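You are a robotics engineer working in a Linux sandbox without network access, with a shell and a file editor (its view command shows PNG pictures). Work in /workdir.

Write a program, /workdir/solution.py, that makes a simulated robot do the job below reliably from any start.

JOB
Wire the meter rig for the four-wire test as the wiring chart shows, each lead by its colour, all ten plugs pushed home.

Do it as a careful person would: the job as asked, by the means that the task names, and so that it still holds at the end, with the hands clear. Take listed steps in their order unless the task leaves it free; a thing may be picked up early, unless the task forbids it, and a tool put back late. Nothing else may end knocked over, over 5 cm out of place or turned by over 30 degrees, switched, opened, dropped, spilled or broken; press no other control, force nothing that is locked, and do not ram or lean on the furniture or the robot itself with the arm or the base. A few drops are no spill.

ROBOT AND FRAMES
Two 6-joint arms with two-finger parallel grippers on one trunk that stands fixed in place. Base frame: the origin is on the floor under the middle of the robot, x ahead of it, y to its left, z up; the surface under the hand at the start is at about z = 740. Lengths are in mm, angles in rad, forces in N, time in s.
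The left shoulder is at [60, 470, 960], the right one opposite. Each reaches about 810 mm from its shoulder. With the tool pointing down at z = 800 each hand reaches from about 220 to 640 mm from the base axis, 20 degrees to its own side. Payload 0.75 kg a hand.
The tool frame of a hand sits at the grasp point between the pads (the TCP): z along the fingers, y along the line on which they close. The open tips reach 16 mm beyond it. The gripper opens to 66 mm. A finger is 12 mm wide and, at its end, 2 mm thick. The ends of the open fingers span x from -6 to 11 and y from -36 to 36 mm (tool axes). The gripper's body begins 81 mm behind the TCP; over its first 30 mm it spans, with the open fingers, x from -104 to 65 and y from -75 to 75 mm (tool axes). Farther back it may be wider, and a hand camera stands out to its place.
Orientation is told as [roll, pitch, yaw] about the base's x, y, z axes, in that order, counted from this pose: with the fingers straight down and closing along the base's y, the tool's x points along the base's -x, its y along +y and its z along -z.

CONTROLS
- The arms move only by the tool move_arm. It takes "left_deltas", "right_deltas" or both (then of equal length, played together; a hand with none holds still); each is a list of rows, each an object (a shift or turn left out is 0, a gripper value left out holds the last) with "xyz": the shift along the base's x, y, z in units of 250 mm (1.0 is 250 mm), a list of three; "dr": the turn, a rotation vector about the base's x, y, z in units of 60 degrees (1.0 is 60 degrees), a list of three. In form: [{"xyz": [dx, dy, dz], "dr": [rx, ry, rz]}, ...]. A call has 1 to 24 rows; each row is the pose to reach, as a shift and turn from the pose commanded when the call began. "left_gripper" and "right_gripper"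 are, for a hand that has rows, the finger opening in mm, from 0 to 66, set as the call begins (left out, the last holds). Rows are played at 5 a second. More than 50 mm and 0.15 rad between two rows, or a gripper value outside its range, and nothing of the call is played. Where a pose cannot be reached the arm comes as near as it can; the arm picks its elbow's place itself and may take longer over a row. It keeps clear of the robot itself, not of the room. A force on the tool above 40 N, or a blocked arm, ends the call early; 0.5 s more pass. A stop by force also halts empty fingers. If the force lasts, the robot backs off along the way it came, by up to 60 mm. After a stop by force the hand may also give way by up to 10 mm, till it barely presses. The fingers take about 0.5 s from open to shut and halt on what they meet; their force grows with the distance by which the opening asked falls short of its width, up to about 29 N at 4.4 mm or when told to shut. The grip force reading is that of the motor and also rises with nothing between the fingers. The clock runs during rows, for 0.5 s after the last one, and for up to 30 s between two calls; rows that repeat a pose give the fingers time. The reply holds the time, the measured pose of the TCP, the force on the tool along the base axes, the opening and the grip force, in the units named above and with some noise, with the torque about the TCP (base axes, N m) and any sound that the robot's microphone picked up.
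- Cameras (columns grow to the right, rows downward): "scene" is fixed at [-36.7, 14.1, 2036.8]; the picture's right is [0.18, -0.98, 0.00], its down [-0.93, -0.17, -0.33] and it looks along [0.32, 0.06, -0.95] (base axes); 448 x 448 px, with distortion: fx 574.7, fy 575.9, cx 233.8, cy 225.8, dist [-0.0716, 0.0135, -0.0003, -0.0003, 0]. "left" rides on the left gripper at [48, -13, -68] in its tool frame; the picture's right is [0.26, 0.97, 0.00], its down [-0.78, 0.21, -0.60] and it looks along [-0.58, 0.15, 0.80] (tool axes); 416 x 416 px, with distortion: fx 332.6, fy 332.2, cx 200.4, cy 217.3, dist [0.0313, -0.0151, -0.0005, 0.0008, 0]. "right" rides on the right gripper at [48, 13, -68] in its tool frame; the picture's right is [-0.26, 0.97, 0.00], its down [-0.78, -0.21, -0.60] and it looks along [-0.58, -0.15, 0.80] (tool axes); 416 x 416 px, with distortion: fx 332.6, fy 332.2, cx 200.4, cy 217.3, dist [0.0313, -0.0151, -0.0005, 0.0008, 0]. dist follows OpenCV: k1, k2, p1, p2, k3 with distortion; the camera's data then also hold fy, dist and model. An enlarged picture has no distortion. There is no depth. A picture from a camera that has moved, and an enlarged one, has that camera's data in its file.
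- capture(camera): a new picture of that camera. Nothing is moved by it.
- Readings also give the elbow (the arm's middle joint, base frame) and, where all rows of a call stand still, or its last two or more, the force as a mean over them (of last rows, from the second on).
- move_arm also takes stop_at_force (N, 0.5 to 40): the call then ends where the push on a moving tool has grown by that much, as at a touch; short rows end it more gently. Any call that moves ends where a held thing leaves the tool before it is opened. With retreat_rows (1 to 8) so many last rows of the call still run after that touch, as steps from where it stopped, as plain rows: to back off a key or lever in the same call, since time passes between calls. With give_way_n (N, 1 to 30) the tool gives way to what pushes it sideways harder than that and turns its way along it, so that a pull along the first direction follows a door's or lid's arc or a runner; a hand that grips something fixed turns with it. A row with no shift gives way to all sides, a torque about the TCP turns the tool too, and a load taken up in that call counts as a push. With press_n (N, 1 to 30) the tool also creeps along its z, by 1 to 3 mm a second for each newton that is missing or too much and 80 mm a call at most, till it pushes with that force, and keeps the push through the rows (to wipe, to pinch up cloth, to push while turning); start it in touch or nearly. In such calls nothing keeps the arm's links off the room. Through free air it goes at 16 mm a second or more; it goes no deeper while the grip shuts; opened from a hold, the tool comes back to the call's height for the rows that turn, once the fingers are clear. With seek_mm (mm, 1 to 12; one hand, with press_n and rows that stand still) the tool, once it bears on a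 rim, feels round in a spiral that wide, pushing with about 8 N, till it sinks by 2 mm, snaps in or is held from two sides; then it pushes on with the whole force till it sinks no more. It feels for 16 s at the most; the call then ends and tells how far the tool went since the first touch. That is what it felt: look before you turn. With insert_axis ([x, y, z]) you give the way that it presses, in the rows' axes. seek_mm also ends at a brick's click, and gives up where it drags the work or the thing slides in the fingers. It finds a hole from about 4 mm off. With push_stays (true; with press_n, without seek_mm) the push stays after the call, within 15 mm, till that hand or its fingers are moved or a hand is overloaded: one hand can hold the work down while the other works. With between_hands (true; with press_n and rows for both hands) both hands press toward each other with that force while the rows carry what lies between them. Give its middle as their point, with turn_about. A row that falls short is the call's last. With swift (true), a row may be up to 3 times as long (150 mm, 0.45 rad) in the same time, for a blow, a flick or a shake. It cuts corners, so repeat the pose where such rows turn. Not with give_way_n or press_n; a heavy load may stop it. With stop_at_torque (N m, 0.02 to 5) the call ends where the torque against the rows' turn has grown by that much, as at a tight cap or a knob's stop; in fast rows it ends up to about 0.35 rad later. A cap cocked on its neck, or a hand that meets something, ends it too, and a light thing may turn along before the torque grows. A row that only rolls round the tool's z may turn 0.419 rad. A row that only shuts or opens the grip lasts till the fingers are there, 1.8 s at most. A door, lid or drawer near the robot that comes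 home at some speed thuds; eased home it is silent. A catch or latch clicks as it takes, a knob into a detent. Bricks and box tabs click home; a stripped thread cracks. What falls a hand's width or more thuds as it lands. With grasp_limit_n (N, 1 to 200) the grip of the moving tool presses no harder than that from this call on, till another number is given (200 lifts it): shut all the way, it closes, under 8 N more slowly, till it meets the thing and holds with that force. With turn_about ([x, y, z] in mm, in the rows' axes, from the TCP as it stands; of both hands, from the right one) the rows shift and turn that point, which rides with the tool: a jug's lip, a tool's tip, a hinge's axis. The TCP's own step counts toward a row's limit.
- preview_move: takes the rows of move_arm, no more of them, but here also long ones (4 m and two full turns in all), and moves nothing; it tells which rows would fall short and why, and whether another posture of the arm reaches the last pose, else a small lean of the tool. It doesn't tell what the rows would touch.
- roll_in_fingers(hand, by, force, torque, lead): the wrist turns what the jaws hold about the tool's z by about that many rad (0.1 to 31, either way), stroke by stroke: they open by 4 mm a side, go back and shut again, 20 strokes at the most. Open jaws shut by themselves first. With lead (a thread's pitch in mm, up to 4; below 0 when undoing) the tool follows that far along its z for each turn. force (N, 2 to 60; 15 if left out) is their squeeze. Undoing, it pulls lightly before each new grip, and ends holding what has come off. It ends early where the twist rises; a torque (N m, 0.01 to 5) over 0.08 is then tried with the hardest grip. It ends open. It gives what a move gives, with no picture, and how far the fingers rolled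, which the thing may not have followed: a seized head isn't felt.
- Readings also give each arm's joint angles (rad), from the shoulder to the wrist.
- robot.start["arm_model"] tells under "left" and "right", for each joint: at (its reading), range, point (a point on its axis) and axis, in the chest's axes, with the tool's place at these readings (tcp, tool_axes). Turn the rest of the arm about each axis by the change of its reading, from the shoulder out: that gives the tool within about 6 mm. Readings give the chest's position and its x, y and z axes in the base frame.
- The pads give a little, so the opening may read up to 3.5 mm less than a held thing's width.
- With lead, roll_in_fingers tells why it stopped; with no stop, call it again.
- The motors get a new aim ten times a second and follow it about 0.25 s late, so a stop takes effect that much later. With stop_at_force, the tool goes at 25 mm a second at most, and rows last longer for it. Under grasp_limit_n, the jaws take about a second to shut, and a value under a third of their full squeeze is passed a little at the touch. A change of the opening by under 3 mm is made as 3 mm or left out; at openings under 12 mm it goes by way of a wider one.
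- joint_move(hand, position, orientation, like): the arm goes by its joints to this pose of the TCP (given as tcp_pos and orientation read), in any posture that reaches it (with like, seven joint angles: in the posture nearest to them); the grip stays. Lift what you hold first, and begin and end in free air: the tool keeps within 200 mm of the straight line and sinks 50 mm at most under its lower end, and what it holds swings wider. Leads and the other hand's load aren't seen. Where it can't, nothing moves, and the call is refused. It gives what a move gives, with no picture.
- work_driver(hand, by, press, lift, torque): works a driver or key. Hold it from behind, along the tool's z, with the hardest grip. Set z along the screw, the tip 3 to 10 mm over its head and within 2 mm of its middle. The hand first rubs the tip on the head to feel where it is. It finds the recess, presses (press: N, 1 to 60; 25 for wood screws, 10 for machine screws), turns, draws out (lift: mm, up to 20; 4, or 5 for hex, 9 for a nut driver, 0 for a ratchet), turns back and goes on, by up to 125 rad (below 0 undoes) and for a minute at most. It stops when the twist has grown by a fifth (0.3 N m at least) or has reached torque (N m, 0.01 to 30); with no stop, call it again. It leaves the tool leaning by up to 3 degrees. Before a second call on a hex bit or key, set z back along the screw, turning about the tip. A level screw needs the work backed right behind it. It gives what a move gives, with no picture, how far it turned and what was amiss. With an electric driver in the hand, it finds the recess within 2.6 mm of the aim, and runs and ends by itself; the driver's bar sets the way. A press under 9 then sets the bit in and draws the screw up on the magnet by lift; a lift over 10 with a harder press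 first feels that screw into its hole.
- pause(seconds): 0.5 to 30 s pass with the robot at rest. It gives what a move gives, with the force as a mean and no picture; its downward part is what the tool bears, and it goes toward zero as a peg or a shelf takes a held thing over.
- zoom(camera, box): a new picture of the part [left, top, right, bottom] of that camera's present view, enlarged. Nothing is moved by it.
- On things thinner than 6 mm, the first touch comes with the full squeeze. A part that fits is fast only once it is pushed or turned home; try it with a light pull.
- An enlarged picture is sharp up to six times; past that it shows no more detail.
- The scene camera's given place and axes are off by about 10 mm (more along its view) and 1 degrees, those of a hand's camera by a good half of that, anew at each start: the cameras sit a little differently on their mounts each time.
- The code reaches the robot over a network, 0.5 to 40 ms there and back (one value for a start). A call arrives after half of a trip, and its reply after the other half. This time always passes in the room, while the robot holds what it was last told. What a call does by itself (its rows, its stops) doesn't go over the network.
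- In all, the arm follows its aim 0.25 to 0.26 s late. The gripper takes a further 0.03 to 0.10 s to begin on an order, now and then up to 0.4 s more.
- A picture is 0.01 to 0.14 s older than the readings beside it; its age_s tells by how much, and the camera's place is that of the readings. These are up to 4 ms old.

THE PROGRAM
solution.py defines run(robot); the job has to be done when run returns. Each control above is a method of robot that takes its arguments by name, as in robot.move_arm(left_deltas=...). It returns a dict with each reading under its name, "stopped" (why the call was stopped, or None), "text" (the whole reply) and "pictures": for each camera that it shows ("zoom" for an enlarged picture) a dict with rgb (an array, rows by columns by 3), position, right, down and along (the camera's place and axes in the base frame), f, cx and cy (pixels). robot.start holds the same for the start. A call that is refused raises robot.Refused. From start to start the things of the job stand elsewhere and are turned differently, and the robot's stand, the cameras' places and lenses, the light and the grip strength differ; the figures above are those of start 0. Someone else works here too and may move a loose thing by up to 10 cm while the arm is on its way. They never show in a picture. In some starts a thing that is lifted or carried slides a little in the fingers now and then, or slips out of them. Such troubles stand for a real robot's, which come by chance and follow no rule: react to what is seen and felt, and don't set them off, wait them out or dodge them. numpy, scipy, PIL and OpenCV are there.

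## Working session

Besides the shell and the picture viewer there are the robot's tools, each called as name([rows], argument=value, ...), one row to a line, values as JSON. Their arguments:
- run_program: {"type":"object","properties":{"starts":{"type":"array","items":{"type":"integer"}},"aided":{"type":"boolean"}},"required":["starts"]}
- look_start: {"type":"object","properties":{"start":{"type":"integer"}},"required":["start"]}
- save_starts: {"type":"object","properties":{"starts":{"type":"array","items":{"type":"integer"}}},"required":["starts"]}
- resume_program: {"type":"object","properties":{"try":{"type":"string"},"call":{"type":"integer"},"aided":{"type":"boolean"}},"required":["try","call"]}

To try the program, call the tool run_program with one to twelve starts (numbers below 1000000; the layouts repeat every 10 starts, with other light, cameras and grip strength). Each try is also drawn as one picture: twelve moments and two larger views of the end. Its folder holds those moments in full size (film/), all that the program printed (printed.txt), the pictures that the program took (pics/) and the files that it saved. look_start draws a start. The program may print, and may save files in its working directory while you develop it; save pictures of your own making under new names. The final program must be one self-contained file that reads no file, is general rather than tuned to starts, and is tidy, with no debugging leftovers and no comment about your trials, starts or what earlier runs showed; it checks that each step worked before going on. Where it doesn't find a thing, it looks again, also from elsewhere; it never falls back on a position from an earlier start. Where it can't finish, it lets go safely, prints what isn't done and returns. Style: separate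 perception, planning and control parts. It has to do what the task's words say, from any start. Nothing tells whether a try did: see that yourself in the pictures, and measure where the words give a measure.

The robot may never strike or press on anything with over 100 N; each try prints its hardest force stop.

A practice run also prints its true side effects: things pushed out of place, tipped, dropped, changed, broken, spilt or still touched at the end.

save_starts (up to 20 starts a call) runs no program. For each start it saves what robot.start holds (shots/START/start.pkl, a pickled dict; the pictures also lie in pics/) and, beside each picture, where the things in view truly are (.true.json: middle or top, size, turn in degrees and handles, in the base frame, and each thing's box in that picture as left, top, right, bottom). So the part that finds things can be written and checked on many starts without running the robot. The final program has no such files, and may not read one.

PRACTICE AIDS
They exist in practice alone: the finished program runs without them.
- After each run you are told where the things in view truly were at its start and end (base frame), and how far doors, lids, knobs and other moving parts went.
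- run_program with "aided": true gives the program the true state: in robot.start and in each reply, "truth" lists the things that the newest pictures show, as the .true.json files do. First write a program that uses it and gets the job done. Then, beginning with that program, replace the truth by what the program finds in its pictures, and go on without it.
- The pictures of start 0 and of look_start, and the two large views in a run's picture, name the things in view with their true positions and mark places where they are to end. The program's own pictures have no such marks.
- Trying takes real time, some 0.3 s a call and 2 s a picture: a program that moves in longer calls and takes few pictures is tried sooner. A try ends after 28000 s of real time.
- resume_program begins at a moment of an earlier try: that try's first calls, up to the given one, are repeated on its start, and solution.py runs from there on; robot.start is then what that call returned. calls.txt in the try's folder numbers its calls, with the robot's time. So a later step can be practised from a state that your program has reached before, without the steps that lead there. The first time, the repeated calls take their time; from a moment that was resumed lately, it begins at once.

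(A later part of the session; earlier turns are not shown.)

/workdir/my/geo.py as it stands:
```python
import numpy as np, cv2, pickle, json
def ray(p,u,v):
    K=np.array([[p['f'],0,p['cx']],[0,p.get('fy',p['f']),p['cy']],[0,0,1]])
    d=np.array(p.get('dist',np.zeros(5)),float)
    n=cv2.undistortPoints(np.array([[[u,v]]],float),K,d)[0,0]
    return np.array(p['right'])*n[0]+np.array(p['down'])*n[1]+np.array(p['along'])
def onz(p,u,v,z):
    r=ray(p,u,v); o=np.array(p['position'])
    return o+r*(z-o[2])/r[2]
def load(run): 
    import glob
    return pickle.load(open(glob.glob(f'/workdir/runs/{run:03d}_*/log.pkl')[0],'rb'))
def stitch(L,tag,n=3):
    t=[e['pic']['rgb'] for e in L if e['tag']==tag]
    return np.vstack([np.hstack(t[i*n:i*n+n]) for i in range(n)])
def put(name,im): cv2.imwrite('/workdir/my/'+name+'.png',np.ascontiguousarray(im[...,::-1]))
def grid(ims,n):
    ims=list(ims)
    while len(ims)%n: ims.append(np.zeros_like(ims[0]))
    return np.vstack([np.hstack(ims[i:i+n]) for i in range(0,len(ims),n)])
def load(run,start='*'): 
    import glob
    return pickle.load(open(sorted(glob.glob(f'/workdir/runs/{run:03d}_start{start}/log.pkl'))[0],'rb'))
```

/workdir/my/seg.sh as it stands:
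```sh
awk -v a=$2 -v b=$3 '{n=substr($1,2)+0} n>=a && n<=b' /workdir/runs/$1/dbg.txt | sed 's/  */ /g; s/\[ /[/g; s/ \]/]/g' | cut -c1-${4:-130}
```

```bash
cd /workdir && cat src/40_mat.py src/42_cords.py src/22_models.py
```

```text
# ======================================================================
# Perception: the plugs and cords on the mat
# ======================================================================

Plug = namedtuple("Plug", "colour pose score")
SURE_SCORE = 0.7
LEAD_HUE = {"red": 35.0, "yellow": 83.0, "green": 166.0, "blue": 248.0}
PLUG_MIDDLE = np.array([-BODY_LENGTH / 2, 0.0, 0.0])
WORK_LOW, WORK_HIGH = (205.0, -420.0), (680.0, 560.0)
PLUG_TIP = np.array([PIN_LENGTH, 0.0, 0.0])


def box_corners(low, high):
    return np.stack(np.meshgrid(*zip(low, high)), axis=-1).reshape(-1, 3).astype(float)


PLUG_BOX = box_corners((-PLUG_LENGTH - 8.0, -11.0, -8.0), (PIN_LENGTH + 6.0, 11.0, 8.0))
RIG_BOX = box_corners((0.0, -RIG_HALF, RIG_FOOT), (RIG_DEPTH, RIG_HALF, RIG_TOP))


def ramp(values, low, high):
    return np.clip((values - low) / (high - low), 0.0, 1.0)


def lead_shares(colours, ground):
    """How far each pixel has the colour of each lead, judged against a neutral ground."""
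    red, green, blue = np.moveaxis(np.log((colours + 5.0) / (ground + 5.0)), -1, 0)
    tint = (red - green) / np.sqrt(2.0) + 1j * (red + green - 2.0 * blue) / np.sqrt(6.0)
    shares = {colour: ramp(np.abs(tint), 0.1, 0.4) * ramp(np.abs(np.angle(tint / np.exp(1j * np.radians(hue)))), 0.5, 0.3)
              for colour, hue in LEAD_HUE.items()}
    shares["black"] = ramp(np.abs(tint), 0.25, 0.12) * ramp((red + green + blue) / 3.0, -0.2, -0.5)
    return shares


def plug_template(heading, cell):
    """Weights about a plug's middle: for its colour on body, relief and cord, against it round them."""
    x, y = np.mgrid[-30:31, -30:31] * cell
    ahead = x * np.cos(heading) + y * np.sin(heading) + PLUG_MIDDLE[0]
    aside = np.abs(y * np.cos(heading) - x * np.sin(heading))
    zones = ((-31, -1, 0, 5, 1.0), (-42, -33, 0, 3, 0.3), (-56, -44, 0, 2, 0.15),
             (-40, 0, 10, 15, -0.9), (-52, -40, 7, 12, -0.2), (5, 16, 0, 7, -0.45))
    template = np.zeros(x.shape, np.float32)
    for back, front, inner, outer, weight in zones:
        zone = (ahead >= back) & (ahead <= front) & (aside >= inner) & (aside <= outer)
        template += zone * weight / zone.sum()
    return template


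class MatView:
    """A picture laid flat at the height of a lying plug's axis."""

    CELL = 1.5
    HEADINGS = np.radians(np.arange(-180.0, 180.0, 10.0))

    def __init__(self, picture, calibration, solids, low=WORK_LOW, high=WORK_HIGH):
        corners = picture.on_level(box_corners((0, 0, 0), (PICTURE_SIZE, PICTURE_SIZE, 0))[:, :2], TABLE_Z)
        low = np.maximum(low, corners.min(0)[:2])
        high = np.maximum(np.minimum(high, corners.max(0)[:2]), low + 10.0)
        x, y = np.mgrid[low[0]:high[0]:self.CELL, low[1]:high[1]:self.CELL]
        self.picture = picture
        self.points = np.stack([x, y, calibration.mat_z(x, y) + BODY_HALF], axis=-1)
        self.shown = picture.shows(self.points, 1.5)
        for solid in solids:
            self.shown[self.shown] = ~solid.crossed(picture.pose[:3, 3], self.points[self.shown], 2.5)
        scale = picture.f / (picture.pose[2, 3] - self.points[0, 0, 2])
        colours = picture.sample(picture.project(self.points), max(0.6, 0.4 * scale))
        if self.shown.any():
            colours[~self.shown] = np.median(colours[self.shown], axis=0)
        ground = cv2.medianBlur(colours.astype(np.uint8), 35).astype(np.float32)
        self.shares = {colour: (share * self.shown).astype(np.float32)
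                       for colour, share in lead_shares(colours, ground).items()}

    def candidates(self, colour, least=0.6):
        """Poses at which a plug of that colour seems to lie, the likeliest first."""
        share = self.shares[colour]
        if colour == "black":  # its top may shine as bright as the mat
            share = cv2.morphologyEx(share, cv2.MORPH_CLOSE, cv2.getStructuringElement(cv2.MORPH_ELLIPSE, (7, 7)))
        cores = cv2.blur(share, (7, 7)) > 0.5
        if not cores.any():
            return []
        window = tuple(slice(max(0, index.min() - 35), index.max() + 36) for index in np.nonzero(cores))
        scores = np.array([cv2.filter2D(share[window], -1, plug_template(heading, self.CELL),
                                        borderType=cv2.BORDER_CONSTANT) for heading in self.HEADINGS])
        best, points, poses = scores.max(0), self.points[window], []
        while best.max() > least and len(poses) < 4:
            cell = np.unravel_index(np.argmax(best), best.shape)
            pose = along(flat_pose(*points[cell], self.HEADINGS[np.argmax(scores[:, cell[0], cell[1]])]), -PLUG_MIDDLE[0])
            poses.append(pose)
            best[np.all(np.abs(apply(inverse(pose), points) - PLUG_MIDDLE) < (26.0, 9.0, 9.0), axis=-1)] = 0.0
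        return poses

    def plugs(self, colours, least=0.6):
        """The plugs of those colours whose outline bears the candidate out."""
        plugs = [match_outline(self.picture, colour, pose) for colour in colours for pose in self.candidates(colour)]
        return distinct([plug for plug in plugs if plug.score >= least])

    def clutter(self, points, but=None):
        """How far a plug or a cord lies in the line of sight to each point, from 0 to 1."""
        first = self.points[0, 0]
        cells = (self.picture.on_level(self.picture.project(points), first[2]) - first) / self.CELL
        covered = np.max([share for colour, share in self.shares.items() if colour != but], axis=0)
        return cv2.remap(covered, cells[..., 1::-1].astype(np.float32), None, cv2.INTER_LINEAR)

    def shows_cord_over(self, plug):
        """Whether a cord lies across the front half of a plug, or just before it."""
        body = apply(plug.pose, np.outer(np.arange(-15.0, 0.0), X)[None] + BODY_HALF * Z)
        pin = apply(plug.pose, np.outer(np.arange(7.0, 24.0), X)[None] + 2.0 * Z)
        return max(self.clutter(body, but=plug.colour).max(), self.clutter(pin).max()) > 0.7


def turned_round(pose):
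    """A plug's pose with its two ends changed over."""
    return along(pose, -BODY_LENGTH) @ flat_pose(0.0, 0.0, 0.0, np.pi)


def middle_of(plug):
    return apply(plug.pose, PLUG_MIDDLE)


def distinct(plugs):
    """The plugs, best first, without those that lie where a better one does."""
    kept = []
    for plug in sorted(plugs, key=lambda plug: -plug.score):
        if not any(np.all(np.abs(apply(inverse(other.pose), middle_of(plug)) - PLUG_MIDDLE) < (30.0, 10.0, 20.0))
                   for other in kept):
            kept.append(plug)
    return kept


OUTLINE_STEPS = np.array([flat_pose(x, y, 0.0, heading) @ pose_of(position=-PLUG_MIDDLE)
                          for x in np.arange(-13.5, 14.0, 1.5) for y in np.arange(-4.2, 4.3, 1.2)
                          for heading in np.radians(np.arange(-12.0, 13.0, 4.0))])


def outline_scores(picture, colour, poses, seated=False):
    """How well the picture shows a plug's outline at each of some nearly equal poses, up to 1."""
    eye = apply(inverse(poses[len(poses) // 2]), picture.pose[:3, 3])
    edges = pick_edges(plug_edges(colour, seated)(eye), slice(None, None, 3))
    blur = max(0.6, 0.4 * picture.f / np.linalg.norm(eye))
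    inside, rim, outside = (picture.sample(picture.project((edges.points + depth * edges.outward)
                                                           @ poses[:, :3, :3].transpose(0, 2, 1) + poses[:, None, :3, 3]), blur)
                            for depth in (-1.2, -0.4, 1.2))
    steps = np.maximum((inside - outside) @ LEAD_CONTRAST[colour], (rim - outside) @ LEAD_CONTRAST[colour])
    on_pin = edges.points[:, 0] > 0.1
    steps = np.where(on_pin, ((inside - outside) @ PIN_CONTRAST - np.maximum(steps, 0.0) - 10.0 * (colour == "black")) / 20.0,
                     steps / max(10.0, 0.35 * np.percentile(steps, 90)))
    shown = picture.shows(apply(poses[len(poses) // 2], edges.points), 3.0)
    return np.average(np.where(shown, np.tanh(steps), 0.2), axis=1, weights=1.0 + on_pin * (colour == "black"))


def match_outline(picture, colour, guess):
    """The plug near the guess, either way round, whose outline the picture shows best."""
    plugs = []
    for pose in (guess, turned_round(guess)):
        poses = pose @ pose_of(position=PLUG_MIDDLE) @ OUTLINE_STEPS
        scores = outline_scores(picture, colour, poses)
        plugs.append(Plug(colour, poses[np.argmax(scores)], scores.max()))
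    return max(plugs, key=lambda plug: plug.score)


def about_middle(rotvec, shift=(0.0, 0.0, 0.0)):
    """A turn about a plug's middle and a shift, in its own frame."""
    return pose_of(turn(rotvec), PLUG_MIDDLE + shift) @ pose_of(position=-PLUG_MIDDLE)


def unrolled(pose):
    return pose_of(turn(heading_of(pose) * Z) @ turn(-np.arcsin(pose[2, 0]) * Y), pose[:3, 3])


def fit_lying_plug(pictures, plug):
    """A plug's exact pose from two pictures, also where cords prop it up; None if they do not agree.

    The plug is given as the last picture shows it if it lies flat.
    """
    sight = pictures[-1].pose[:3, 3] - middle_of(plug)
    guesses = np.array([shifted(plug.pose @ about_middle(pitch * Y, slip * X), up * sight / sight[2])
                        for up in np.arange(0.0, 34.0, 2.0) for pitch in (-0.4, -0.2, 0.0, 0.2, 0.4) for slip in (-3, 0, 3)])
    scores = sum(outline_scores(picture, plug.colour, guesses) for picture in pictures)
    views, best = [(picture, plug_edges(plug.colour)) for picture in pictures], None
    for guess in (plug.pose, *guesses[np.argsort(-scores)[:4]]):
        fit = fit_edges(views, guess, (3.0, 3.0, 2.0, 0.2, 0.1, 0.1), (4.0, 2.5, 1.5, 1.0, 0.6, 0.4))
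        if best is None or fit.found > best.found:
            best = fit
        if best.share >= 0.85:
            break
    debug('  lying', best.found, round(best.share, 2), round(plug.score, 2), pose_step(inverse(plug.pose) @ best.pose) * DEG)
    if best.found < 160 or best.share < 0.5:
        return None
    sunk = max(0.0, middle_of(plug)[2] - apply(best.pose, PLUG_MIDDLE)[2])
    return plug._replace(pose=shifted(unrolled(best.pose), sunk * sight / sight[2]))


def unrolled_in_hand(held):
    """A plug's pose in the tool frame, turned about its axis till its sides face the fingers."""
    axis = held[:3, 0]
    across = unit(Y - axis[1] * axis) * -np.sign(axis[0])
    return pose_of(np.transpose([axis, across, np.cross(axis, across)]), held[:3, 3])


def squared(held):
    """A plug's pose in the tool frame once the fingers have centred it."""
    centred = held * np.array([[1.0], [0.0], [1.0], [1.0]])
    centred[:3, 0] = unit(centred[:3, 0])
    return unrolled_in_hand(centred)


def fit_held_plug(picture, colour, held, gap):
    """A held plug's pose in the tool frame, allowing for a slip; None if it is not seen there."""
    held, best = squared(held), None
    rolls, roll_spread = ((0.0,), 0.08) if gap < 11.5 else ((np.pi / 4, 0.35, -0.35, 0.0), 0.25)
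    slips = sorted(product((0, -5, 5, -10, 10), (0.0, -0.25, 0.25)), key=lambda slip: abs(slip[0]) + 24 * abs(slip[1]))
    for (slip, tilt), roll in product(slips, rolls):
        guess = picture.tool @ held @ about_middle(tilt * Y, slip * X) @ pose_of(turn(roll * X))
        fit = fit_edges([(picture, plug_edges(colour))], guess, (3.0, 0.6 if roll else 0.4, 3.0, roll_spread, 0.15, 0.03),
                        (4.0, 2.0, 1.0, 0.6, 0.4), margin=0.8)
        moved = np.linalg.norm(apply(fit.pose, PLUG_MIDDLE) - apply(picture.tool @ held, PLUG_MIDDLE))
        if fit.found >= 40 and fit.share >= 0.5 + 0.025 * min(moved, 9.0):
            best = fit if best is None or fit.found * fit.share > best.found * best.share else best
        if best and best.share >= 0.8 and best.found >= 80 and roll == rolls[-1]:
            break
    debug('  held', best and (best.found, round(best.share, 2), pose_step(inverse(picture.tool @ held) @ best.pose) * DEG), gap)
    return unrolled_in_hand(inverse(picture.tool) @ best.pose) if best else None


def cord_on_pin(picture, colour, held):
    """Whether the cord of another lead rides on the pin of a held plug."""
    points = apply(picture.tool @ held, np.outer(np.arange(3.0, 13.0), X)[None] + 2.0 * Z)
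    shares = lead_shares(picture.sample(picture.project(points), 2.0), np.zeros(3))
    return any(np.sum((shares[other] > 0.99) & picture.shows(points, 1.0)) >= 2 for other in LEAD_HUE if other != colour)


SEATED_STEPS = np.array([along(pose_of(turn((0.0, sag, swing)), (0.0, aside, -0.4)), -out) @ pose_of(turn(roll * X))
                         for out in np.arange(-1.0, 13.0) for aside in (-0.7, 0.0, 0.7) for roll in (-0.5, 0.0, 0.5)
                         for sag in (-0.04, 0.0, 0.04) for swing in (-0.08, -0.04, -0.02, 0.0, 0.02, 0.04, 0.08)])


def fit_seated_plug(picture, colour, seat):
    """The plug that sticks in a socket, given its pose when home; None if there is none."""
    poses = seat @ SEATED_STEPS
    scores = outline_scores(picture, colour, poses, seated=True)
    likeliest = poses[np.argmax(scores)]
    fit = fit_edges([(picture, plug_edges(colour, seated=True))], likeliest, (3.0, 0.7, 0.4, 0.2, 0.02, 0.02),
                    (3.0, 2.0, 1.2, 0.7, 0.5))
    pose = fit.pose if fit.share >= 0.6 else likeliest
    debug('  seated', colour, round(scores.max(), 2), pose_step(inverse(seat) @ pose) * DEG, round(fit.share, 2))
    return Plug(colour, pose, scores.max()) if scores.max() >= 0.52 else None
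def trace_cords(pictures, calibration):
    """For each colour, the points on the mat over which the pictures agree that its lead runs."""
    x, y, up = np.mgrid[WORK_LOW[0]:WORK_HIGH[0] - 80.0:2.0, WORK_LOW[1]:WORK_HIGH[1]:2.0, CORD_RADIUS:40.0:3.0]
    points = np.stack([x, y, calibration.mat_z(x, y) + up], axis=-1)
    votes, counts = {colour: 0.0 for colour in LEAD_CONTRAST}, 0.0
    for picture in pictures:
        pixels, clear = picture.project(points).astype(np.float32).reshape(len(x), -1, 2), picture.clear_map()
        colours = cv2.GaussianBlur(picture.rgb, (0, 0), 0.8)
        ground = cv2.medianBlur(colours.astype(np.uint8), 31).astype(np.float32)
        counts += cv2.remap(clear, pixels, None, cv2.INTER_NEAREST)
        for colour, share in lead_shares(colours, ground).items():
            widened = cv2.dilate((share * clear).astype(np.float32), np.ones((3, 3)))
            votes[colour] += cv2.remap(widened, pixels, None, cv2.INTER_LINEAR)
    lowest = points[:, :, 0]
    free = box_distance(apply(inverse(calibration.rig), lowest), RIG_BOX.min(0), RIG_BOX.max(0)) > 8.0
    return {colour: lowest[free & (vote > 0.55 * counts + 0.9).reshape(x.shape).any(-1)] for colour, vote in votes.items()}


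def cord_stretches(points):
    """Short and straight stretches of a traced cord, as poses with x along it."""
    stretches = []
    for centre in points[np.unique(np.floor(points[:, :2] / 7.0), axis=0, return_index=True)[1]]:
        near = points[np.linalg.norm(points - centre, axis=1) < 14.0]
        if len(near) >= 12:
            spreads, axes = np.linalg.eigh(np.cov(near[:, :2].T))
            if spreads[0] < 3.0 ** 2 and spreads[1] > 6.0 ** 2:
                stretches.append(flat_pose(*near.mean(0), np.arctan(axes[1, 1] / (axes[0, 1] + 1e-9))))
    return stretches
# ======================================================================
# Perception: what the fingers, the plugs and the rig look like
# ======================================================================

DARK, BLUE, WHITE, GREY = (38, 38, 38), (55, 90, 145), (205, 202, 192), (140, 143, 150)
RED, ORANGE, BRIGHT, MAT = (165, 40, 38), (245, 185, 95), (240, 238, 232), (100, 104, 112)
RIG_BOXES = ((193.0, 96.0, BLUE), (91.0, 96.0, WHITE), (-51.0, 176.0, GREY), (-193.0, 96.0, WHITE))

# What sets a lead's colour off from its surroundings, as weights on red, green and blue.
LEAD_CONTRAST = {
    "black": (-0.1, -0.3, -0.6),
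    "red": (1.0, -0.5, -0.5),
    "yellow": (0.5, 0.5, -1.0),
    "green": (-0.6, 1.0, -0.4),
    "blue": (-0.6, -0.4, 1.0),
}
PIN_CONTRAST, FINGER_CONTRAST = (0.33, 0.33, 0.33), (-0.33, -0.33, -0.33)


def finger_corners(gap, sign, height):
    """Corners, in the tool frame, of the last stretch of one finger."""
    corners = []
    for up in (0.0, height):
        for x in (TIP_FRONT - 0.36 * up, TIP_REAR + 0.194 * up):
            for y in (0.099 * up, TIP_THICKNESS + 0.449 * up):
                corners.append((x, sign * (gap / 2 - 0.06 + y), TIP_Z - up))
    return np.array(corners)


def finger_solids(tool, gap):
    return [Solid(apply(tool, finger_corners(gap, sign, 85.0))) for sign in (1, -1)]


def finger_edges(gap):
    """The fingers' silhouette near their ends."""
    solids = [Solid(finger_corners(gap, sign, 40.0)) for sign in (1, -1)]

    def edges_from(eye):
        parts = []
        for solid in solids:
            points, outward, tangents = solid.outline(eye, 0.5)
            edges = Edges(points, outward, tangents, np.tile(FINGER_CONTRAST, (len(points), 1)))
            parts.append(pick_edges(edges, points[:, 2] > TIP_Z - 33.0))
        return join_edges(parts)
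    return edges_from


def lathe(profile, square=0.0):
    """A solid about the x axis from (x, radius) pairs; square pushes its four quarters apart."""
    angles = np.radians(np.add.outer(np.arange(0, 360, 90), [1.0, 30.0, 60.0, 89.0])).ravel()
    ring = np.c_[np.cos(angles), np.sin(angles)]
    return Solid([(x, *point) for x, radius in profile for point in ring * radius + np.sign(ring) * square])


PLUG_BODY = lathe([(-BODY_LENGTH, 2.3), (0.6 - BODY_LENGTH, 2.9), (-0.6, 2.9), (0.0, 2.3)], BODY_HALF - 2.9)
PLUG_RELIEF = lathe([(-PLUG_LENGTH, 3.0), (-BODY_LENGTH, 4.47)])
PLUG_PIN = lathe([(0.0, 1.8), (8.0, 2.14), (PIN_LENGTH - 2.5, 2.05), (PIN_LENGTH, 1.1)])
CORD_STUB = lathe([(-PLUG_LENGTH - 15.0, 2.0), (-PLUG_LENGTH, 1.6)])


def plug_edges(colour, seated=False):
    """A plug's silhouette; of one that is seated, only what stands clear of the socket."""
    solids = [PLUG_BODY, PLUG_RELIEF] + [PLUG_PIN] * (not seated)

    def edges_from(eye):
        parts = []
        for solid in solids:
            points, outward, tangents = solid.outline(eye, 0.5)
            keep = np.hypot(points[:, 1], points[:, 2]) > (0.0 if solid is PLUG_PIN else 2.0)
            for other in solids:
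                if other is not solid:
                    keep &= ~other.crossed(eye, points, 0.3, beyond=True)
            if solid is PLUG_RELIEF:
                keep &= ~CORD_STUB.crossed(eye, points, 0.3, beyond=True)
            if seated:
                keep &= points[:, 0] < -9.0
            contrast = PIN_CONTRAST if solid is PLUG_PIN else LEAD_CONTRAST[colour]
            parts.append(pick_edges(Edges(points, outward, tangents, np.tile(contrast, (len(points), 1))), keep))
        return join_edges(parts)
    return edges_from


def bar(y, v, width, height):
    return np.array([(-1, -1), (1, -1), (1, 1), (-1, 1)]) * (width / 2, height / 2) + (y, v)


def cross(y, v, size, stroke):
    long, short = size / 2, stroke / 2
    quarter = np.array([(long, -short), (long, short), (short, short)])
    return np.vstack([quarter @ np.linalg.matrix_power([[0, 1], [-1, 0]], k) for k in range(4)]) + (y, v)


def disc(y, v, radius):
    angles = np.linspace(0, 2 * np.pi, 60, endpoint=False)
    return np.c_[np.cos(angles), np.sin(angles)] * radius + (y, v)


def rig_prints():
    """The shapes printed on the rig: (on its top?, polygon in y and x or z, colour, ground)."""
    prints = [(True, bar(193.0, 73.0, 60.0, 20.0), DARK, BLUE),
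              (True, bar(-51.0, 65.0, 54.3, 14.4), ORANGE, DARK),
              (True, bar(-51.0, 65.0, 56.0, 16.1), DARK, GREY)]
    for y in (9.0, -111.0):
        prints.append((True, bar(y, 47.0, 1.2, 35.0), DARK, GREY))
    for y in (91.0, -193.0):
        prints.append((True, bar(y, 61.1, 74.4, 50.4), BRIGHT, DARK))
        prints.append((True, bar(y, 61.1, 76.0, 52.0), DARK, WHITE))
    for socket, y in enumerate(SOCKET_Y):
        ground = BLUE if socket < 2 else GREY if 4 <= socket < 8 else WHITE
        ink = BRIGHT if socket < 2 else DARK
        prints.append((False, disc(y, 0.0, 9.0), RED if socket in RED_SOCKETS else DARK, ground))
        if ground is GREY:
            continue
        if socket in RED_SOCKETS:
            prints += [(True, cross(y + 0.15, 17.1, 10.8, 2.2), ink, ground),
                       (False, cross(y + 0.15, -18.3, 8.2, 1.7), ink, ground)]
        else:
            prints += [(True, bar(y + 0.15, 20.8, 16.2, 3.4), ink, ground),
                       (False, bar(y + 0.15, -15.4, 12.3, 2.5), ink, ground)]
    return prints


def print_edges(on_top, polygon, colour, ground):
    sides = np.roll(polygon, -1, axis=0) - polygon
    lengths = np.linalg.norm(sides, axis=1)
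    places, runs = [], []
    for start, side, length in zip(polygon, sides, lengths):
        count = max(1, int((length - 1.0) / 1.2))
        steps = length / 2 + (np.arange(count) - (count - 1) / 2) * 1.2
        places.append(start + np.outer(steps, side / length))
        runs.append(np.tile(side / length, (count, 1)))
    places, runs = np.vstack(places), np.vstack(runs)
    plane = np.array([Y, X if on_top else Z])
    contrast = unit(np.subtract(colour, ground)) / np.sqrt(3.0)
    return Edges(places @ plane + on_top * RIG_TOP * Z, np.c_[runs[:, 1], -runs[:, 0]] @ plane, runs @ plane,
                 np.tile(contrast, (len(places), 1)))


RIG_EDGES = join_edges([print_edges(*shape) for shape in rig_prints()])


def rig_edges(eye):
    """The printed edges on those faces of the rig that are seen steeply enough."""
    sight = unit(eye - RIG_EDGES.points)
    steep = np.where(RIG_EDGES.points[:, 0] > 0, sight[:, 2], -sight[:, 0])
    return pick_edges(RIG_EDGES, steep > 0.2)
```

```bash
cd /workdir && cat exp/e12.py exp/spy.py | head -150; cat my/show.py; sh my/seg.sh 030_start18 1060 1240 170
```

```text
def run(robot):
    robot = Spy(robot); b = Bench(robot); cal = b.calibration
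    try:
        b.calibrate(); debug_tag('chart')
        w = Wirer(b, b.read_wiring()); w.wire()
        print('open', [k for k in range(10) if not b.is_home(k)], 'pushes', dict(w.pushes), 'setbacks', dict(w.planner.setbacks), 'cpu', round(time.process_time()))
    finally:
        robot.save(cal=(cal.rig, {s: (a.offsets, a.mount, a.told_mount) for s, a in cal.arms.items()}))
import pickle, time
np.set_printoptions(precision=2, suppress=True, linewidth=200)
DEG = np.array([1, 1, 1, 57.3, 57.3, 57.3])
SPY = []
class Spy:
    """records every call (dev only)"""
    def __init__(s, robot):
        s.r = robot; s.start = robot.start; s.Refused = robot.Refused; s.log = []; s.tag = ''; SPY.append(s); s.out = open('dbg.txt', 'w')
    def __getattr__(s, name):
        def call(**kw):
            out = getattr(s.r, name)(**kw)
            keep = {k: v for k, v in out.items() if k != 'text'}
            if 'pictures' in keep and keep['pictures']:
                keep['pictures'] = {c: dict(p, rgb=cv2.imencode('.jpg', p['rgb'], [cv2.IMWRITE_JPEG_QUALITY, 97, cv2.IMWRITE_JPEG_SAMPLING_FACTOR, cv2.IMWRITE_JPEG_SAMPLING_FACTOR_444])[1]) for c, p in keep['pictures'].items()}
            s.log.append((name, kw, keep, s.tag))
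            return out
        return call
    def save(s, **extra):
        pickle.dump(dict(start=s.start, log=s.log, **extra), open('log.pkl', 'wb')); s.out.close()
def debug(*a):
    if SPY: print(f'[{len(SPY[0].log)}]', *a, file=SPY[0].out, flush=True)
def debug_tag(t):
    if SPY: SPY[0].tag = t
def debug_count(): return len(SPY[0].log)
def debug_set(hand, reply): hand.reply = reply
def debug_truth(hand):
    T = [t for t in hand.reply.get('truth') or [] if t['name'].endswith('plug')]
    if not T: return ''
    t = min(T, key=lambda t: np.linalg.norm(t['centre'] - hand.pose[:3, 3]))
    return f"T{t['centre'][0]:.0f},{t['centre'][1]:.0f},{t['centre'][2]:.0f} p{90 - t['tilt']} w{t['yaw'] % 180 - 90:.0f}"
def debug_if(c, *a):
    if c: debug(*a)
# usage: show.py run start idx...   (indices of zoom calls, 0-based; a-b = all zooms in range)
exec(open('my/lib.py').read())
D=load(int(sys.argv[1]),int(sys.argv[2])); cal=restore(D); want=set()
for a in sys.argv[3:]:
    lo,_,hi=a.partition('-'); want|=set(range(int(lo),int(hi or lo)+1))
ims=[]
for i,tag,s,box,p,tr in pictures(D,cal):
    if i in want:
        im=np.ascontiguousarray(np.clip(255*(p.rgb/255.)**0.8,0,255).astype(np.uint8)[::-1,::-1]); im=cv2.resize(im,(312,312),interpolation=cv2.INTER_AREA)
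        cv2.putText(im,f'{i} {s[0]}',(4,14),0,0.5,(255,255,0),1); ims.append(im)
put('show',grid(ims[:15],min(5,len(ims))))
[1073] loose yel(442,-236,-44;0.99) yel(358,52,40;0.97)
[1073] STEP take_step yellow [358. 52.] (3, 'left', 'left', ())
[1077] lying 507 0.92 0.83 [-0.7 -0.95 0.06 2.3 0.08 -2.97]
[1077] grasp [15. 0.] -19.0 False [370.47 61.33 747.05 -0.05 0.13 41.03] 
[1083] down [-0.19 0.54 0.63] [-7.5 14.6 2.4]
[1084] gap 10.9
[1086] held (128, 0.81, array([-0.17, -0.12, 1.07, -1.3 , -0.74, -0.79])) 10.9
[1095] held (116, 0.73, array([-0.55, 0.72, -2.23, -0.87, 6.18, 1.45])) 10.9
[1099] enter -18.4 N 0.0 [-0.77 -0.08] [-8.3 9.6 2.8] T484,121,773 p-10 w0
[1100] enter -16.4 N 0.0 [0.45 -0.05] [-9. 7.5 1.9] T486,122,773 p-10 w0
[1101] enter -15.4 N 0.4 [-0.59 -0.11] [-9.8 9.5 2.5] T487,121,773 p-10 w0
[1102] enter -15.4 N 1.4 [-0.69 -0.37] [-10.9 10.6 2.6] T487,121,772 p-10 w0
[1103] enter -15.4 N 2.3 [-0.72 -0.38] [-6.7 4.5 2.8] T487,121,772 p-10 w0
[1104] enter -15.3 N 3.2 [-0.66 -0.58] [-6.7 4.4 1.9] T487,121,772 p-10 w-1
[1105] enter -15.0 N 4.0 [-0.58 -1.05] [-11.3 7.6 3.2] T487,122,772 p-10 w-1
[1106] enter -15.2 N 5.0 [0.24 -1.39] [-11.7 7.5 1.2] T487,122,772 p-9 w-1
[1107] enter -15.0 N 5.9 [0.51 -1.71] [-11.9 7.2 1.1] T487,123,771 p-9 w-1
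[1108] enter -14.7 N 6.7 [0.58 -2.12] [-12.7 6.6 1.4] T487,123,771 p-9 w-2
[1109] enter -14.5 N 7.5 [0.77 -2.3] [-12.6 6.8 1.1] T488,123,771 p-9 w-2
[1110] enter -14.4 N 8.4 [0.8 -2.42] [-16.3 9.3 2.6] T488,123,771 p-9 w-2
[1111] enter -14.1 N 9.2 [1.07 -2.49] [-18.1 10.2 1.7] T488,123,771 p-9 w-2
[1111] rim
[1114] held (121, 0.68, array([-0.71, 0.2 , 2.8 , 6.41, -1.59, 1.21])) 10.9
[1118] enter -18.2 N 0.0 [-0.39 0.27] [-10.4 10. 3.6] T485,122,771 p-9 w0
[1119] enter -17.1 N 0.4 [-0.19 0.44] [-10.2 10. 2.2] T486,122,772 p-9 w0
[1120] enter -15.3 N 0.5 [0.41 0.14] [-10.4 9.9 3.2] T488,123,771 p-9 w0
[1121] enter -14.6 N 1.1 [0.42 -0.63] [-10.7 9.5 2.8] T488,123,771 p-9 w0
[1122] enter -13.3 N 1.4 [0.73 -1.3] [-10.5 8.9 2.1] T490,123,770 p-9 w0
[1123] enter -13.2 N 2.3 [0.7 -1.31] [-13.3 11.5 1.9] T490,123,770 p-8 w0
[1124] enter -13.1 N 3.2 [0.71 -1.35] [-13.9 10.6 1.8] T490,123,770 p-8 w0
[1125] enter -12.9 N 4.0 [0.73 -1.36] [-15.9 11.3 2.1] T490,123,770 p-8 w0
[1126] enter -12.8 N 4.9 [0.85 -1.3] [-15.1 10.3 3.6] T490,123,770 p-8 w0
[1127] enter -12.7 N 5.7 [0.88 -1.29] [-15.3 11. 1.] T490,123,770 p-8 w0
[1128] enter -12.4 N 6.5 [0.98 -1.2] [-17.6 11.8 2.4] T490,123,770 p-8 w0
[1129] enter -12.0 N 7.3 [1.03 -1.69] [-18. 11.1 2.6] T491,123,770 p-8 w0
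[1130] enter -11.8 N 8.1 [1.08 -1.71] [-19.3 12.6 3.3] T491,123,770 p-8 w-1
[1131] enter -11.6 N 8.9 [0.97 -1.39] [-20.1 12. 4.] T491,123,771 p-7 w-1
[1132] enter -11.4 N 9.7 [0.97 -1.41] [-21.2 11.7 3.2] T491,123,771 p-7 w-1
[1132] rim
[1136] held (131, 0.71, array([-0.24, 0.28, 2. , 7.09, -5.29, 1.53])) 10.9
[1140] enter -18.9 N 0.0 [-0.89 -0.81] [-10.6 10.1 2.5] T484,123,771 p-9 w1
[1141] enter -17.2 N 0.1 [0.96 -0.93] [-9.2 9.3 0.6] T486,125,771 p-9 w1
[1142] enter -15.7 N 0.3 [0.17 0.35] [-11.4 9.6 3.] T487,124,772 p-9 w0
[1143] enter -15.0 N 0.9 [-0.63 -0.48] [-12. 10.8 1.8] T488,123,771 p-9 w0
[1144] enter -14.8 N 1.7 [-0.65 -0.67] [-11.7 10.1 2.1] T488,123,771 p-9 w0
[1145] enter -14.6 N 2.6 [-0.8 -0.82] [-13. 9.5 1.9] T488,123,771 p-9 w0
[1146] enter -14.4 N 3.3 [-0.82 -1.22] [-13.8 9.1 -0.4] T488,123,771 p-9 w0
[1147] enter -14.4 N 4.2 [-0.74 -1.34] [-13. 8.1 1.6] T488,123,771 p-9 w0
[1148] enter -14.3 N 5.1 [-0.69 -1.29] [-14.9 9.9 0.7] T488,123,771 p-9 w0
[1149] enter -14.2 N 6.0 [-0.71 -1.37] [-16.2 9.7 1.6] T488,123,771 p-8 w-1
[1150] enter -13.5 N 6.5 [-0.37 -1.58] [-16. 8.9 -0.6] T489,124,771 p-8 w-1
[1151] enter -13.1 N 7.2 [-0.11 -1.85] [-17.3 10.8 0.2] T490,124,770 p-8 w-1
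[1152] enter -12.5 N 7.9 [-0.3 -1.96] [-16.8 9. -0.9] T490,124,770 p-8 w-1
[1153] enter -12.1 N 8.6 [-0.34 -2.01] [-19.3 10.6 0.5] T491,124,770 p-8 w-1
[1154] enter -11.8 N 9.3 [-0.15 -1.91] [-17.9 9. 1.2] T491,124,770 p-8 w-1
[1154] rim
[1158] held (143, 0.71, array([0.1 , 0.35, 1.4 , 8.55, -3.14, 1.64])) 10.9
[1162] enter -18.4 N 0.0 [-0.29 -0.15] [-10.4 8.1 2.4] T484,120,771 p-12 w0
[1163] enter -17.3 N 0.4 [-0.01 -0.26] [-10.1 8.1 2.1] T485,120,771 p-12 w0
[1164] enter -15.2 N 0.4 [0.51 0.6] [-12.4 9.3 2.6] T487,121,772 p-12 w0
[1165] enter -15.4 N 1.3 [-0.21 -0.86] [-13.7 9.9 3.8] T487,120,771 p-12 w0
[1166] enter -15.3 N 2.2 [-0.45 -1.08] [-11.3 7.7 2.6] T487,120,771 p-12 w0
[1167] enter -15.4 N 3.1 [-0.37 -1.09] [-14.4 8.7 2.9] T487,120,771 p-12 w0
[1168] enter -15.3 N 4.0 [-0.34 -1.03] [-15.9 10. 3.5] T487,120,771 p-12 w-1
[1169] enter -15.4 N 4.9 [-0.36 -0.9] [-16.6 9.5 3.5] T487,120,771 p-12 w-1
[1170] enter -15.3 N 5.8 [-0.37 -0.88] [-16.9 9.5 2.8] T487,120,771 p-11 w-1
[1171] enter -15.3 N 6.6 [-0.38 -0.95] [-17.2 8.8 2.4] T487,120,771 p-11 w-1
[1172] enter -15.2 N 7.5 [-0.33 -0.92] [-18.4 7.8 3.8] T487,120,771 p-11 w-1
[1173] enter -15.3 N 8.4 [-0.3 -1.] [-19.5 9.5 3.4] T487,120,771 p-11 w-1
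[1174] enter -15.1 N 9.2 [-0.09 -0.96] [-20.7 8.7 3.5] T487,120,771 p-11 w-1
[1174] rim
[1177] held (142, 0.73, array([-0.52, 0.25, 1.29, 5.58, -4.34, 1.4])) 10.9
[1181] enter -18.9 N 0.0 [-0.53 0.17] [-11.7 8.1 3.] T484,121,773 p-9 w1
[1182] enter -16.3 N 0.0 [0.22 -0.29] [-11.2 8.2 2.1] T486,122,773 p-9 w1
[1183] enter -15.7 N 0.4 [-0.42 0.15] [-12.3 8.6 2.8] T487,121,773 p-9 w1
[1184] enter -15.9 N 1.3 [-0.97 -0.55] [-13.9 9.4 1.3] T487,121,773 p-8 w1
[1185] enter -15.8 N 2.2 [-0.92 -0.53] [-11.7 7.4 2.5] T487,121,773 p-8 w1
[1186] enter -15.8 N 3.1 [-0.88 -0.49] [-13.1 8.1 0.9] T487,121,773 p-8 w0
[1187] enter -16.0 N 4.0 [-0.64 -0.24] [-16.5 9.2 2.4] T487,121,773 p-8 w0
[1188] enter -16.0 N 4.9 [-0.6 -0.25] [-16.4 9.6 2.2] T487,121,773 p-8 w0
[1189] enter -16.0 N 5.7 [-0.52 -0.33] [-18.1 9.6 3.] T487,121,773 p-8 w0
[1190] enter -16.0 N 6.6 [-0.51 -0.29] [-18.5 8.8 2.1] T487,121,773 p-8 w0
[1191] enter -15.7 N 7.4 [-0.67 -0.42] [-19. 9.2 3.] T487,122,773 p-8 w0
[1192] enter -15.7 N 8.3 [-0.67 -0.45] [-22.2 10.6 3.8] T487,122,773 p-7 w-1
[1193] enter -15.6 N 9.1 [-0.62 -0.49] [-23.8 10.5 4.2] T487,122,773 p-7 w0
[1193] rim
[1196] held (133, 0.76, array([0.22, 0.21, 0.35, 3.33, -2.39, 0.92])) 10.9
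[1200] enter -18.3 N 0.0 [-0.02 -0.37] [-12. 7.9 3.6] T484,121,770 p-8 w1
[1201] enter -17.1 N 0.3 [-0.28 0.13] [-12.2 7.7 2.7] T486,121,770 p-8 w1
[1202] enter -15.2 N 0.4 [0.79 0.13] [-11.7 6.8 2.7] T487,122,770 p-8 w1
[1203] enter -13.3 N 0.4 [-0.26 0.31] [-12. 6.9 3.] T489,121,771 p-8 w1
[1204] enter -12.8 N 1.1 [-0.26 -0.04] [-12.6 8.1 3.3] T490,121,770 p-8 w1
[1205] enter -12.7 N 1.9 [-0.29 -0.12] [-14. 8.6 4.5] T490,121,770 p-8 w1
[1206] enter -12.8 N 2.8 [-0.31 -0.04] [-15. 7.7 3.3] T490,121,770 p-8 w1
[1207] enter -12.6 N 3.6 [-0.27 -0.17] [-17.2 8.7 5.3] T490,121,770 p-7 w1
[1208] enter -12.5 N 4.4 [-0.2 -0.11] [-15.3 6.4 2.5] T490,121,770 p-7 w1
[1209] enter -12.1 N 5.1 [-0.25 -0.14] [-18.8 9.6 5.] T490,121,771 p-7 w1
[1210] enter -11.9 N 5.9 [-0.24 -0.15] [-19.9 9.5 3.4] T490,122,771 p-7 w1
[1211] enter -11.7 N 6.7 [-0.24 -0.2] [-21.2 9.4 6.3] T490,122,771 p-7 w0
[1212] enter -11.5 N 7.4 [-0.14 -0.07] [-21.5 8.8 4.6] T491,122,771 p-7 w0
[1213] enter -11.3 N 8.2 [-0.11 -0.12] [-22.9 8.7 5.9] T491,122,771 p-7 w0
[1214] enter -11.1 N 9.0 [-0.31 -0.14] [-24. 10. 4.] T491,122,771 p-7 w0
[1215] enter -11.1 N 9.8 [-0.63 -0.54] [-24.5 10.2 5.9] T491,122,771 p-7 w0
[1215] rim
[1217] lay [373. 120. 746.9 0. 0. 0.]
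[1228] TROUBLE the yellow plug did not go into its socket
[1240] loose yel(362,125,36;0.99) yel(417,-175,-54;0.98)
[1240] STEP take_step yellow [362. 125.] (3, 'left', 'left', ())
```

```bash
cd /workdir && python3 my/show.py 030 18 1085-1200 && cat my/lib.py && sed -n 1,165p src/20_edges.py
```

```text
import sys,glob,pickle,json,time; sys.path.insert(0,'/workdir/my')
from geo import load,put,grid
for f in sorted(glob.glob('/workdir/src/*.py')): exec(compile(open(f).read(),f,'exec'))
np.set_printoptions(precision=2,suppress=True,linewidth=200)
def start(i): return pickle.load(open(f'/workdir/shots/{i}/start.pkl','rb'))
MN={'left':pose_of(turn([-0.5443,-0.419,1.263]),[47.5,-12.45,-67.55]),'right':pose_of(turn([-0.448,-0.582,1.758]),[47.5,12.45,-67.55])}
def draw(pic,edges_from,pose,im=None,col=(255,0,255),margin=0.3,up=1):
    if im is None: im=cv2.resize(pic.rgb.astype(np.uint8),None,fx=up,fy=up,interpolation=cv2.INTER_CUBIC)
    e=edges_from(apply(inverse(pose),pic.pose[:3,3])); P=apply(pose,e.points); P=P[pic.shows(P,margin)]
    for u,v in np.round((pic.project(P)+0.5)*up-0.5).astype(int): im[v,u]=col
    return im
def restore(D):
    cal=Calibration(D['start']); cal.rig=D['cal'][0]
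    for s,(o,m,t) in D['cal'][1].items(): a=cal.arms[s]; a.offsets,a.mount,a.told_mount=o,m,t
    return cal
def pictures(D,cal=None):
    """yield (index, tag, side, box, HandPicture, truth) for each zoom"""
    cal=cal or restore(D); last={s:D['start'] for s in SIDES}
    for i,(name,kw,out,tag) in enumerate(D['log']):
        if name=='zoom' and kw['camera'] in SIDES:
            s=kw['camera']; r=last[s]; q=np.array(r[s+'_joint angles'])[Kinematics.MOVING]
            yield i,tag,s,kw['box'],HandPicture(out['pictures']['zoom'],cal.arms[s],q,r[s+'_finger_gap']),out.get('truth')
        elif 'left_tcp_pos' in out: last={s:out for s in SIDES}
DEG = np.array([1, 1, 1, 57.3, 57.3, 57.3])
VERBOSE=[False]
def debug(*a):
    if VERBOSE[0]: print(*a)
def debug_tag(t): pass
def debug_if(*a): pass
def debug_set(*a): pass
_load=load
def load(run,st='*'):
    D=_load(run,st)
    for l in D['log']:
        for p in (l[2].get('pictures') or {}).values():
            if p['rgb'].ndim<3: p['rgb']=cv2.imdecode(p['rgb'],1)
    return D
WIRING=['black', 'red', 'red', 'yellow', 'yellow', 'green', 'blue', 'black', 'green', 'blue']
def debug_truth(*a): return ''
# ======================================================================
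# Perception: pictures and edge fitting
# ======================================================================


class Picture:
    """An undistorted picture, the pose of its camera and the solids that stand in its way."""

    def __init__(self, data, pose, blockers=()):
        self.rgb = data["rgb"].astype(np.float32)
        self.f, self.centre = data["f"], np.array([data["cx"], data["cy"]])
        self.pose, self.blockers = pose, blockers
        self.blurred = {}

    def project(self, points):
        local = apply(inverse(self.pose), points)
        return local[..., :2] / np.maximum(local[..., 2:], 1.0) * self.f + self.centre

    def sight(self, pixels):
        """The directions in which these pixels look."""
        local = np.concatenate([(pixels - self.centre) / self.f, np.ones_like(pixels[..., :1])], axis=-1)
        return local @ self.pose[:3, :3].T

    def on_level(self, pixels, z):
        """The points at a height that these pixels show; far away for those that look over it."""
        sight = self.sight(pixels)
        return self.pose[:3, 3] + sight * (z - self.pose[2, 3]) / np.minimum(sight[..., 2:], -0.05)

    def shows(self, points, margin=0.0):
        """Which points are in the picture and clear, by the margin, of what stands in its way."""
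        pixels = self.project(points)
        shown = np.all((pixels >= 3.0) & (pixels <= PICTURE_SIZE - 4.0), axis=-1)
        for solid in self.blockers:
            shown[shown] = ~solid.crossed(self.pose[:3, 3], points[shown], margin)
        return shown

    def clear_map(self, step=4):
        """One for each pixel that looks past the fingers, else zero."""
        pixels = np.stack(np.meshgrid(*[np.arange(step / 2, PICTURE_SIZE, step)] * 2), axis=-1)
        clear = self.shows(self.pose[:3, 3] + 200.0 * self.sight(pixels), 2.5).astype(np.float32)
        return cv2.resize(clear, (PICTURE_SIZE, PICTURE_SIZE), interpolation=cv2.INTER_NEAREST)

    def sample(self, pixels, blur):
        """Colours at a two-dimensional array of pixels."""
        blur = round(blur, 1)
        if blur not in self.blurred:
            self.blurred[blur] = cv2.GaussianBlur(self.rgb, (0, 0), blur)
        return cv2.remap(self.blurred[blur], pixels.astype(np.float32), None, cv2.INTER_LINEAR,
                         borderMode=cv2.BORDER_REPLICATE)


def reported_camera(data):
    axes = np.transpose([data["right"], data["down"], data["along"]])
    return pose_of(Rotation.from_matrix(axes).as_matrix(), data["position"])


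class Solid:
    """A convex body given by its corners."""

    def __init__(self, corners):
        self.corners = np.asarray(corners, float)
        self.planes = np.unique(ConvexHull(self.corners).equations.round(5), axis=0)

    def crossed(self, eye, points, margin=0.0, beyond=False):
        """Which lines of sight from the eye to the points (or on past them) meet the body."""
        height = self.planes[:, :3] @ eye + self.planes[:, 3] - margin
        rate = (points - eye) @ self.planes[:, :3].T
        at = -height / np.where(np.abs(rate) < 1e-9, 1e-9, rate)
        enter = np.where(rate < 0, at, 0.0).max(-1)
        leave = np.where(rate >= 0, at, np.inf).min(-1)
        return enter < (leave if beyond else np.minimum(leave, 1.0))

    def outline(self, eye, spacing):
        """Points of the silhouette from the eye, with their outward directions."""
        sight = self.corners - eye
        ahead = unit(unit(sight).mean(0))
        across = np.linalg.svd(ahead[None])[2][1:]
        flat = sight @ across.T / (sight @ ahead)[:, None]
        ring = self.corners[ConvexHull(flat).vertices]
        edges = np.roll(ring, -1, axis=0) - ring
        ends = np.r_[0.0, np.cumsum(np.linalg.norm(edges, axis=1))]
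        walked = np.arange(spacing / 2, ends[-1], spacing)
        index = np.searchsorted(ends, walked) - 1
        points = ring[index] + unit(edges[index]) * (walked - ends[index])[:, None]
        outward = unit(np.cross(edges[index], points - eye))
        outward *= np.sign(np.sum(outward * (points - self.corners.mean(0)), axis=1))[:, None]
        return points, outward, unit(edges[index])


Edges = namedtuple("Edges", "points outward tangents contrast")
Fit = namedtuple("Fit", "pose information found share")


def join_edges(parts):
    return Edges(*(np.vstack(column) for column in zip(*parts)))


def pick_edges(edges, keep):
    return Edges(*(column[keep] for column in edges))


def search_edges(picture, pixels, normals, contrast, reach):
    """Distance along each normal to where the colour falls by its contrast, and the step's size."""
    blur = max(0.7, reach / 8.0)
    spacing = max(0.5, reach / 12.0)
    count = int(np.ceil(reach / spacing))
    offsets = np.arange(-count - 2, count + 3) * spacing
    profile = picture.sample(pixels[:, None] + offsets[None, :, None] * normals[:, None], blur)
    level = np.einsum("nkc,nc->nk", profile, contrast)
    fall = (level[:, :-2] - level[:, 2:]) / (2 * spacing) * 2.5 * np.hypot(blur, 0.8)
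    offsets = offsets[1:-1]
    peak = (fall[:, 1:-1] >= fall[:, :-2]) & (fall[:, 1:-1] >= fall[:, 2:])
    favour = np.exp(-0.5 * (offsets[1:-1] / reach) ** 2)
    best = np.argmax(np.where(peak, fall[:, 1:-1] * favour, -np.inf), axis=1) + 1
    rows = np.arange(len(best))
    before, top, after = fall[rows, best - 1], fall[rows, best], fall[rows, best + 1]
    fine = 0.5 * (before - after) / np.minimum(before - 2 * top + after, -1e-6)
    return offsets[best] + np.clip(fine, -1, 1) * spacing, np.where(peak.any(1), top, 0.0)


def fit_edges(views, guess, spread, reaches, prior=None, least_step=8.0, margin=1.5):
    """Pose of a model that lays its edges on those of the pictures.

    A view is a picture and a function giving the edges seen from an eye (both in model axes).
    The spread says how far the pose may lie from the prior; the reaches (mm) narrow the search.
    """
    pose, prior = guess.copy(), guess if prior is None else prior
    stiffness = np.diag(1.0 / np.square(spread))
    information, found, share = np.zeros((6, 6)), 0, 0.0
    for reach in reaches:
        rows, misses, steps, limits = [], [], [], []
        for picture, edges_from in views:
            eye = apply(inverse(pose), picture.pose[:3, 3])
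            edges = edges_from(eye)
            edges = pick_edges(edges, picture.shows(apply(pose, edges.points), margin))
            if not len(edges.points):
                continue
            pixels = picture.project(apply(pose, edges.points))
            slopes = np.stack([picture.project(apply(pose, edges.points + 0.01 * axis)) - pixels
                               for axis in (X, Y, Z)], axis=-1) / 0.01
            run = unit(np.einsum("nij,nj->ni", slopes, edges.tangents))
            normals = np.stack([run[:, 1], -run[:, 0]], axis=1)
            normals *= np.sign(np.einsum("ni,nij,nj->n", normals, slopes, edges.outward))[:, None]
            scale = picture.f / np.median(np.linalg.norm(edges.points - eye, axis=1))
            reach_px = max(2.0, reach * scale)
            miss, step = search_edges(picture, pixels, normals, edges.contrast, reach_px)
            push = np.einsum("ni,nij->nj", normals, slopes)
            noise = max(0.5, 0.08 * scale)
            rows.append(np.hstack([push, np.cross(edges.points, push)]) / noise)
            misses.append(miss / noise)
            steps.append(step)
            limits.append(np.full(len(miss), max(1.0, 0.3 * reach_px / noise)))
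        if not rows:
            return Fit(pose, information, 0, 0.0)
        rows, misses, steps, limits = np.vstack(rows), *map(np.concatenate, (misses, steps, limits))
        trust = np.clip(steps / least_step - 0.7, 0.0, 1.0) / EDGES_PER_CLUE
        change, away = np.zeros(6), pose_step(inverse(prior) @ pose)
        for widen in (3.0, 1.7, 1.0, 1.0):
            weights = trust / (1.0 + ((misses - rows @ change) / (limits * widen)) ** 2) ** 2
            information = rows.T @ (rows * weights[:, None])
            change = np.linalg.solve(information + stiffness, rows.T @ (weights * misses) - stiffness @ away)
        pose = pose @ step_pose(change)
        agree = (steps > least_step) & (np.abs(misses - rows @ change) < 2.5)
        found, share = int(agree.sum()), float(agree.mean())
    return Fit(pose, information, found, share)
```

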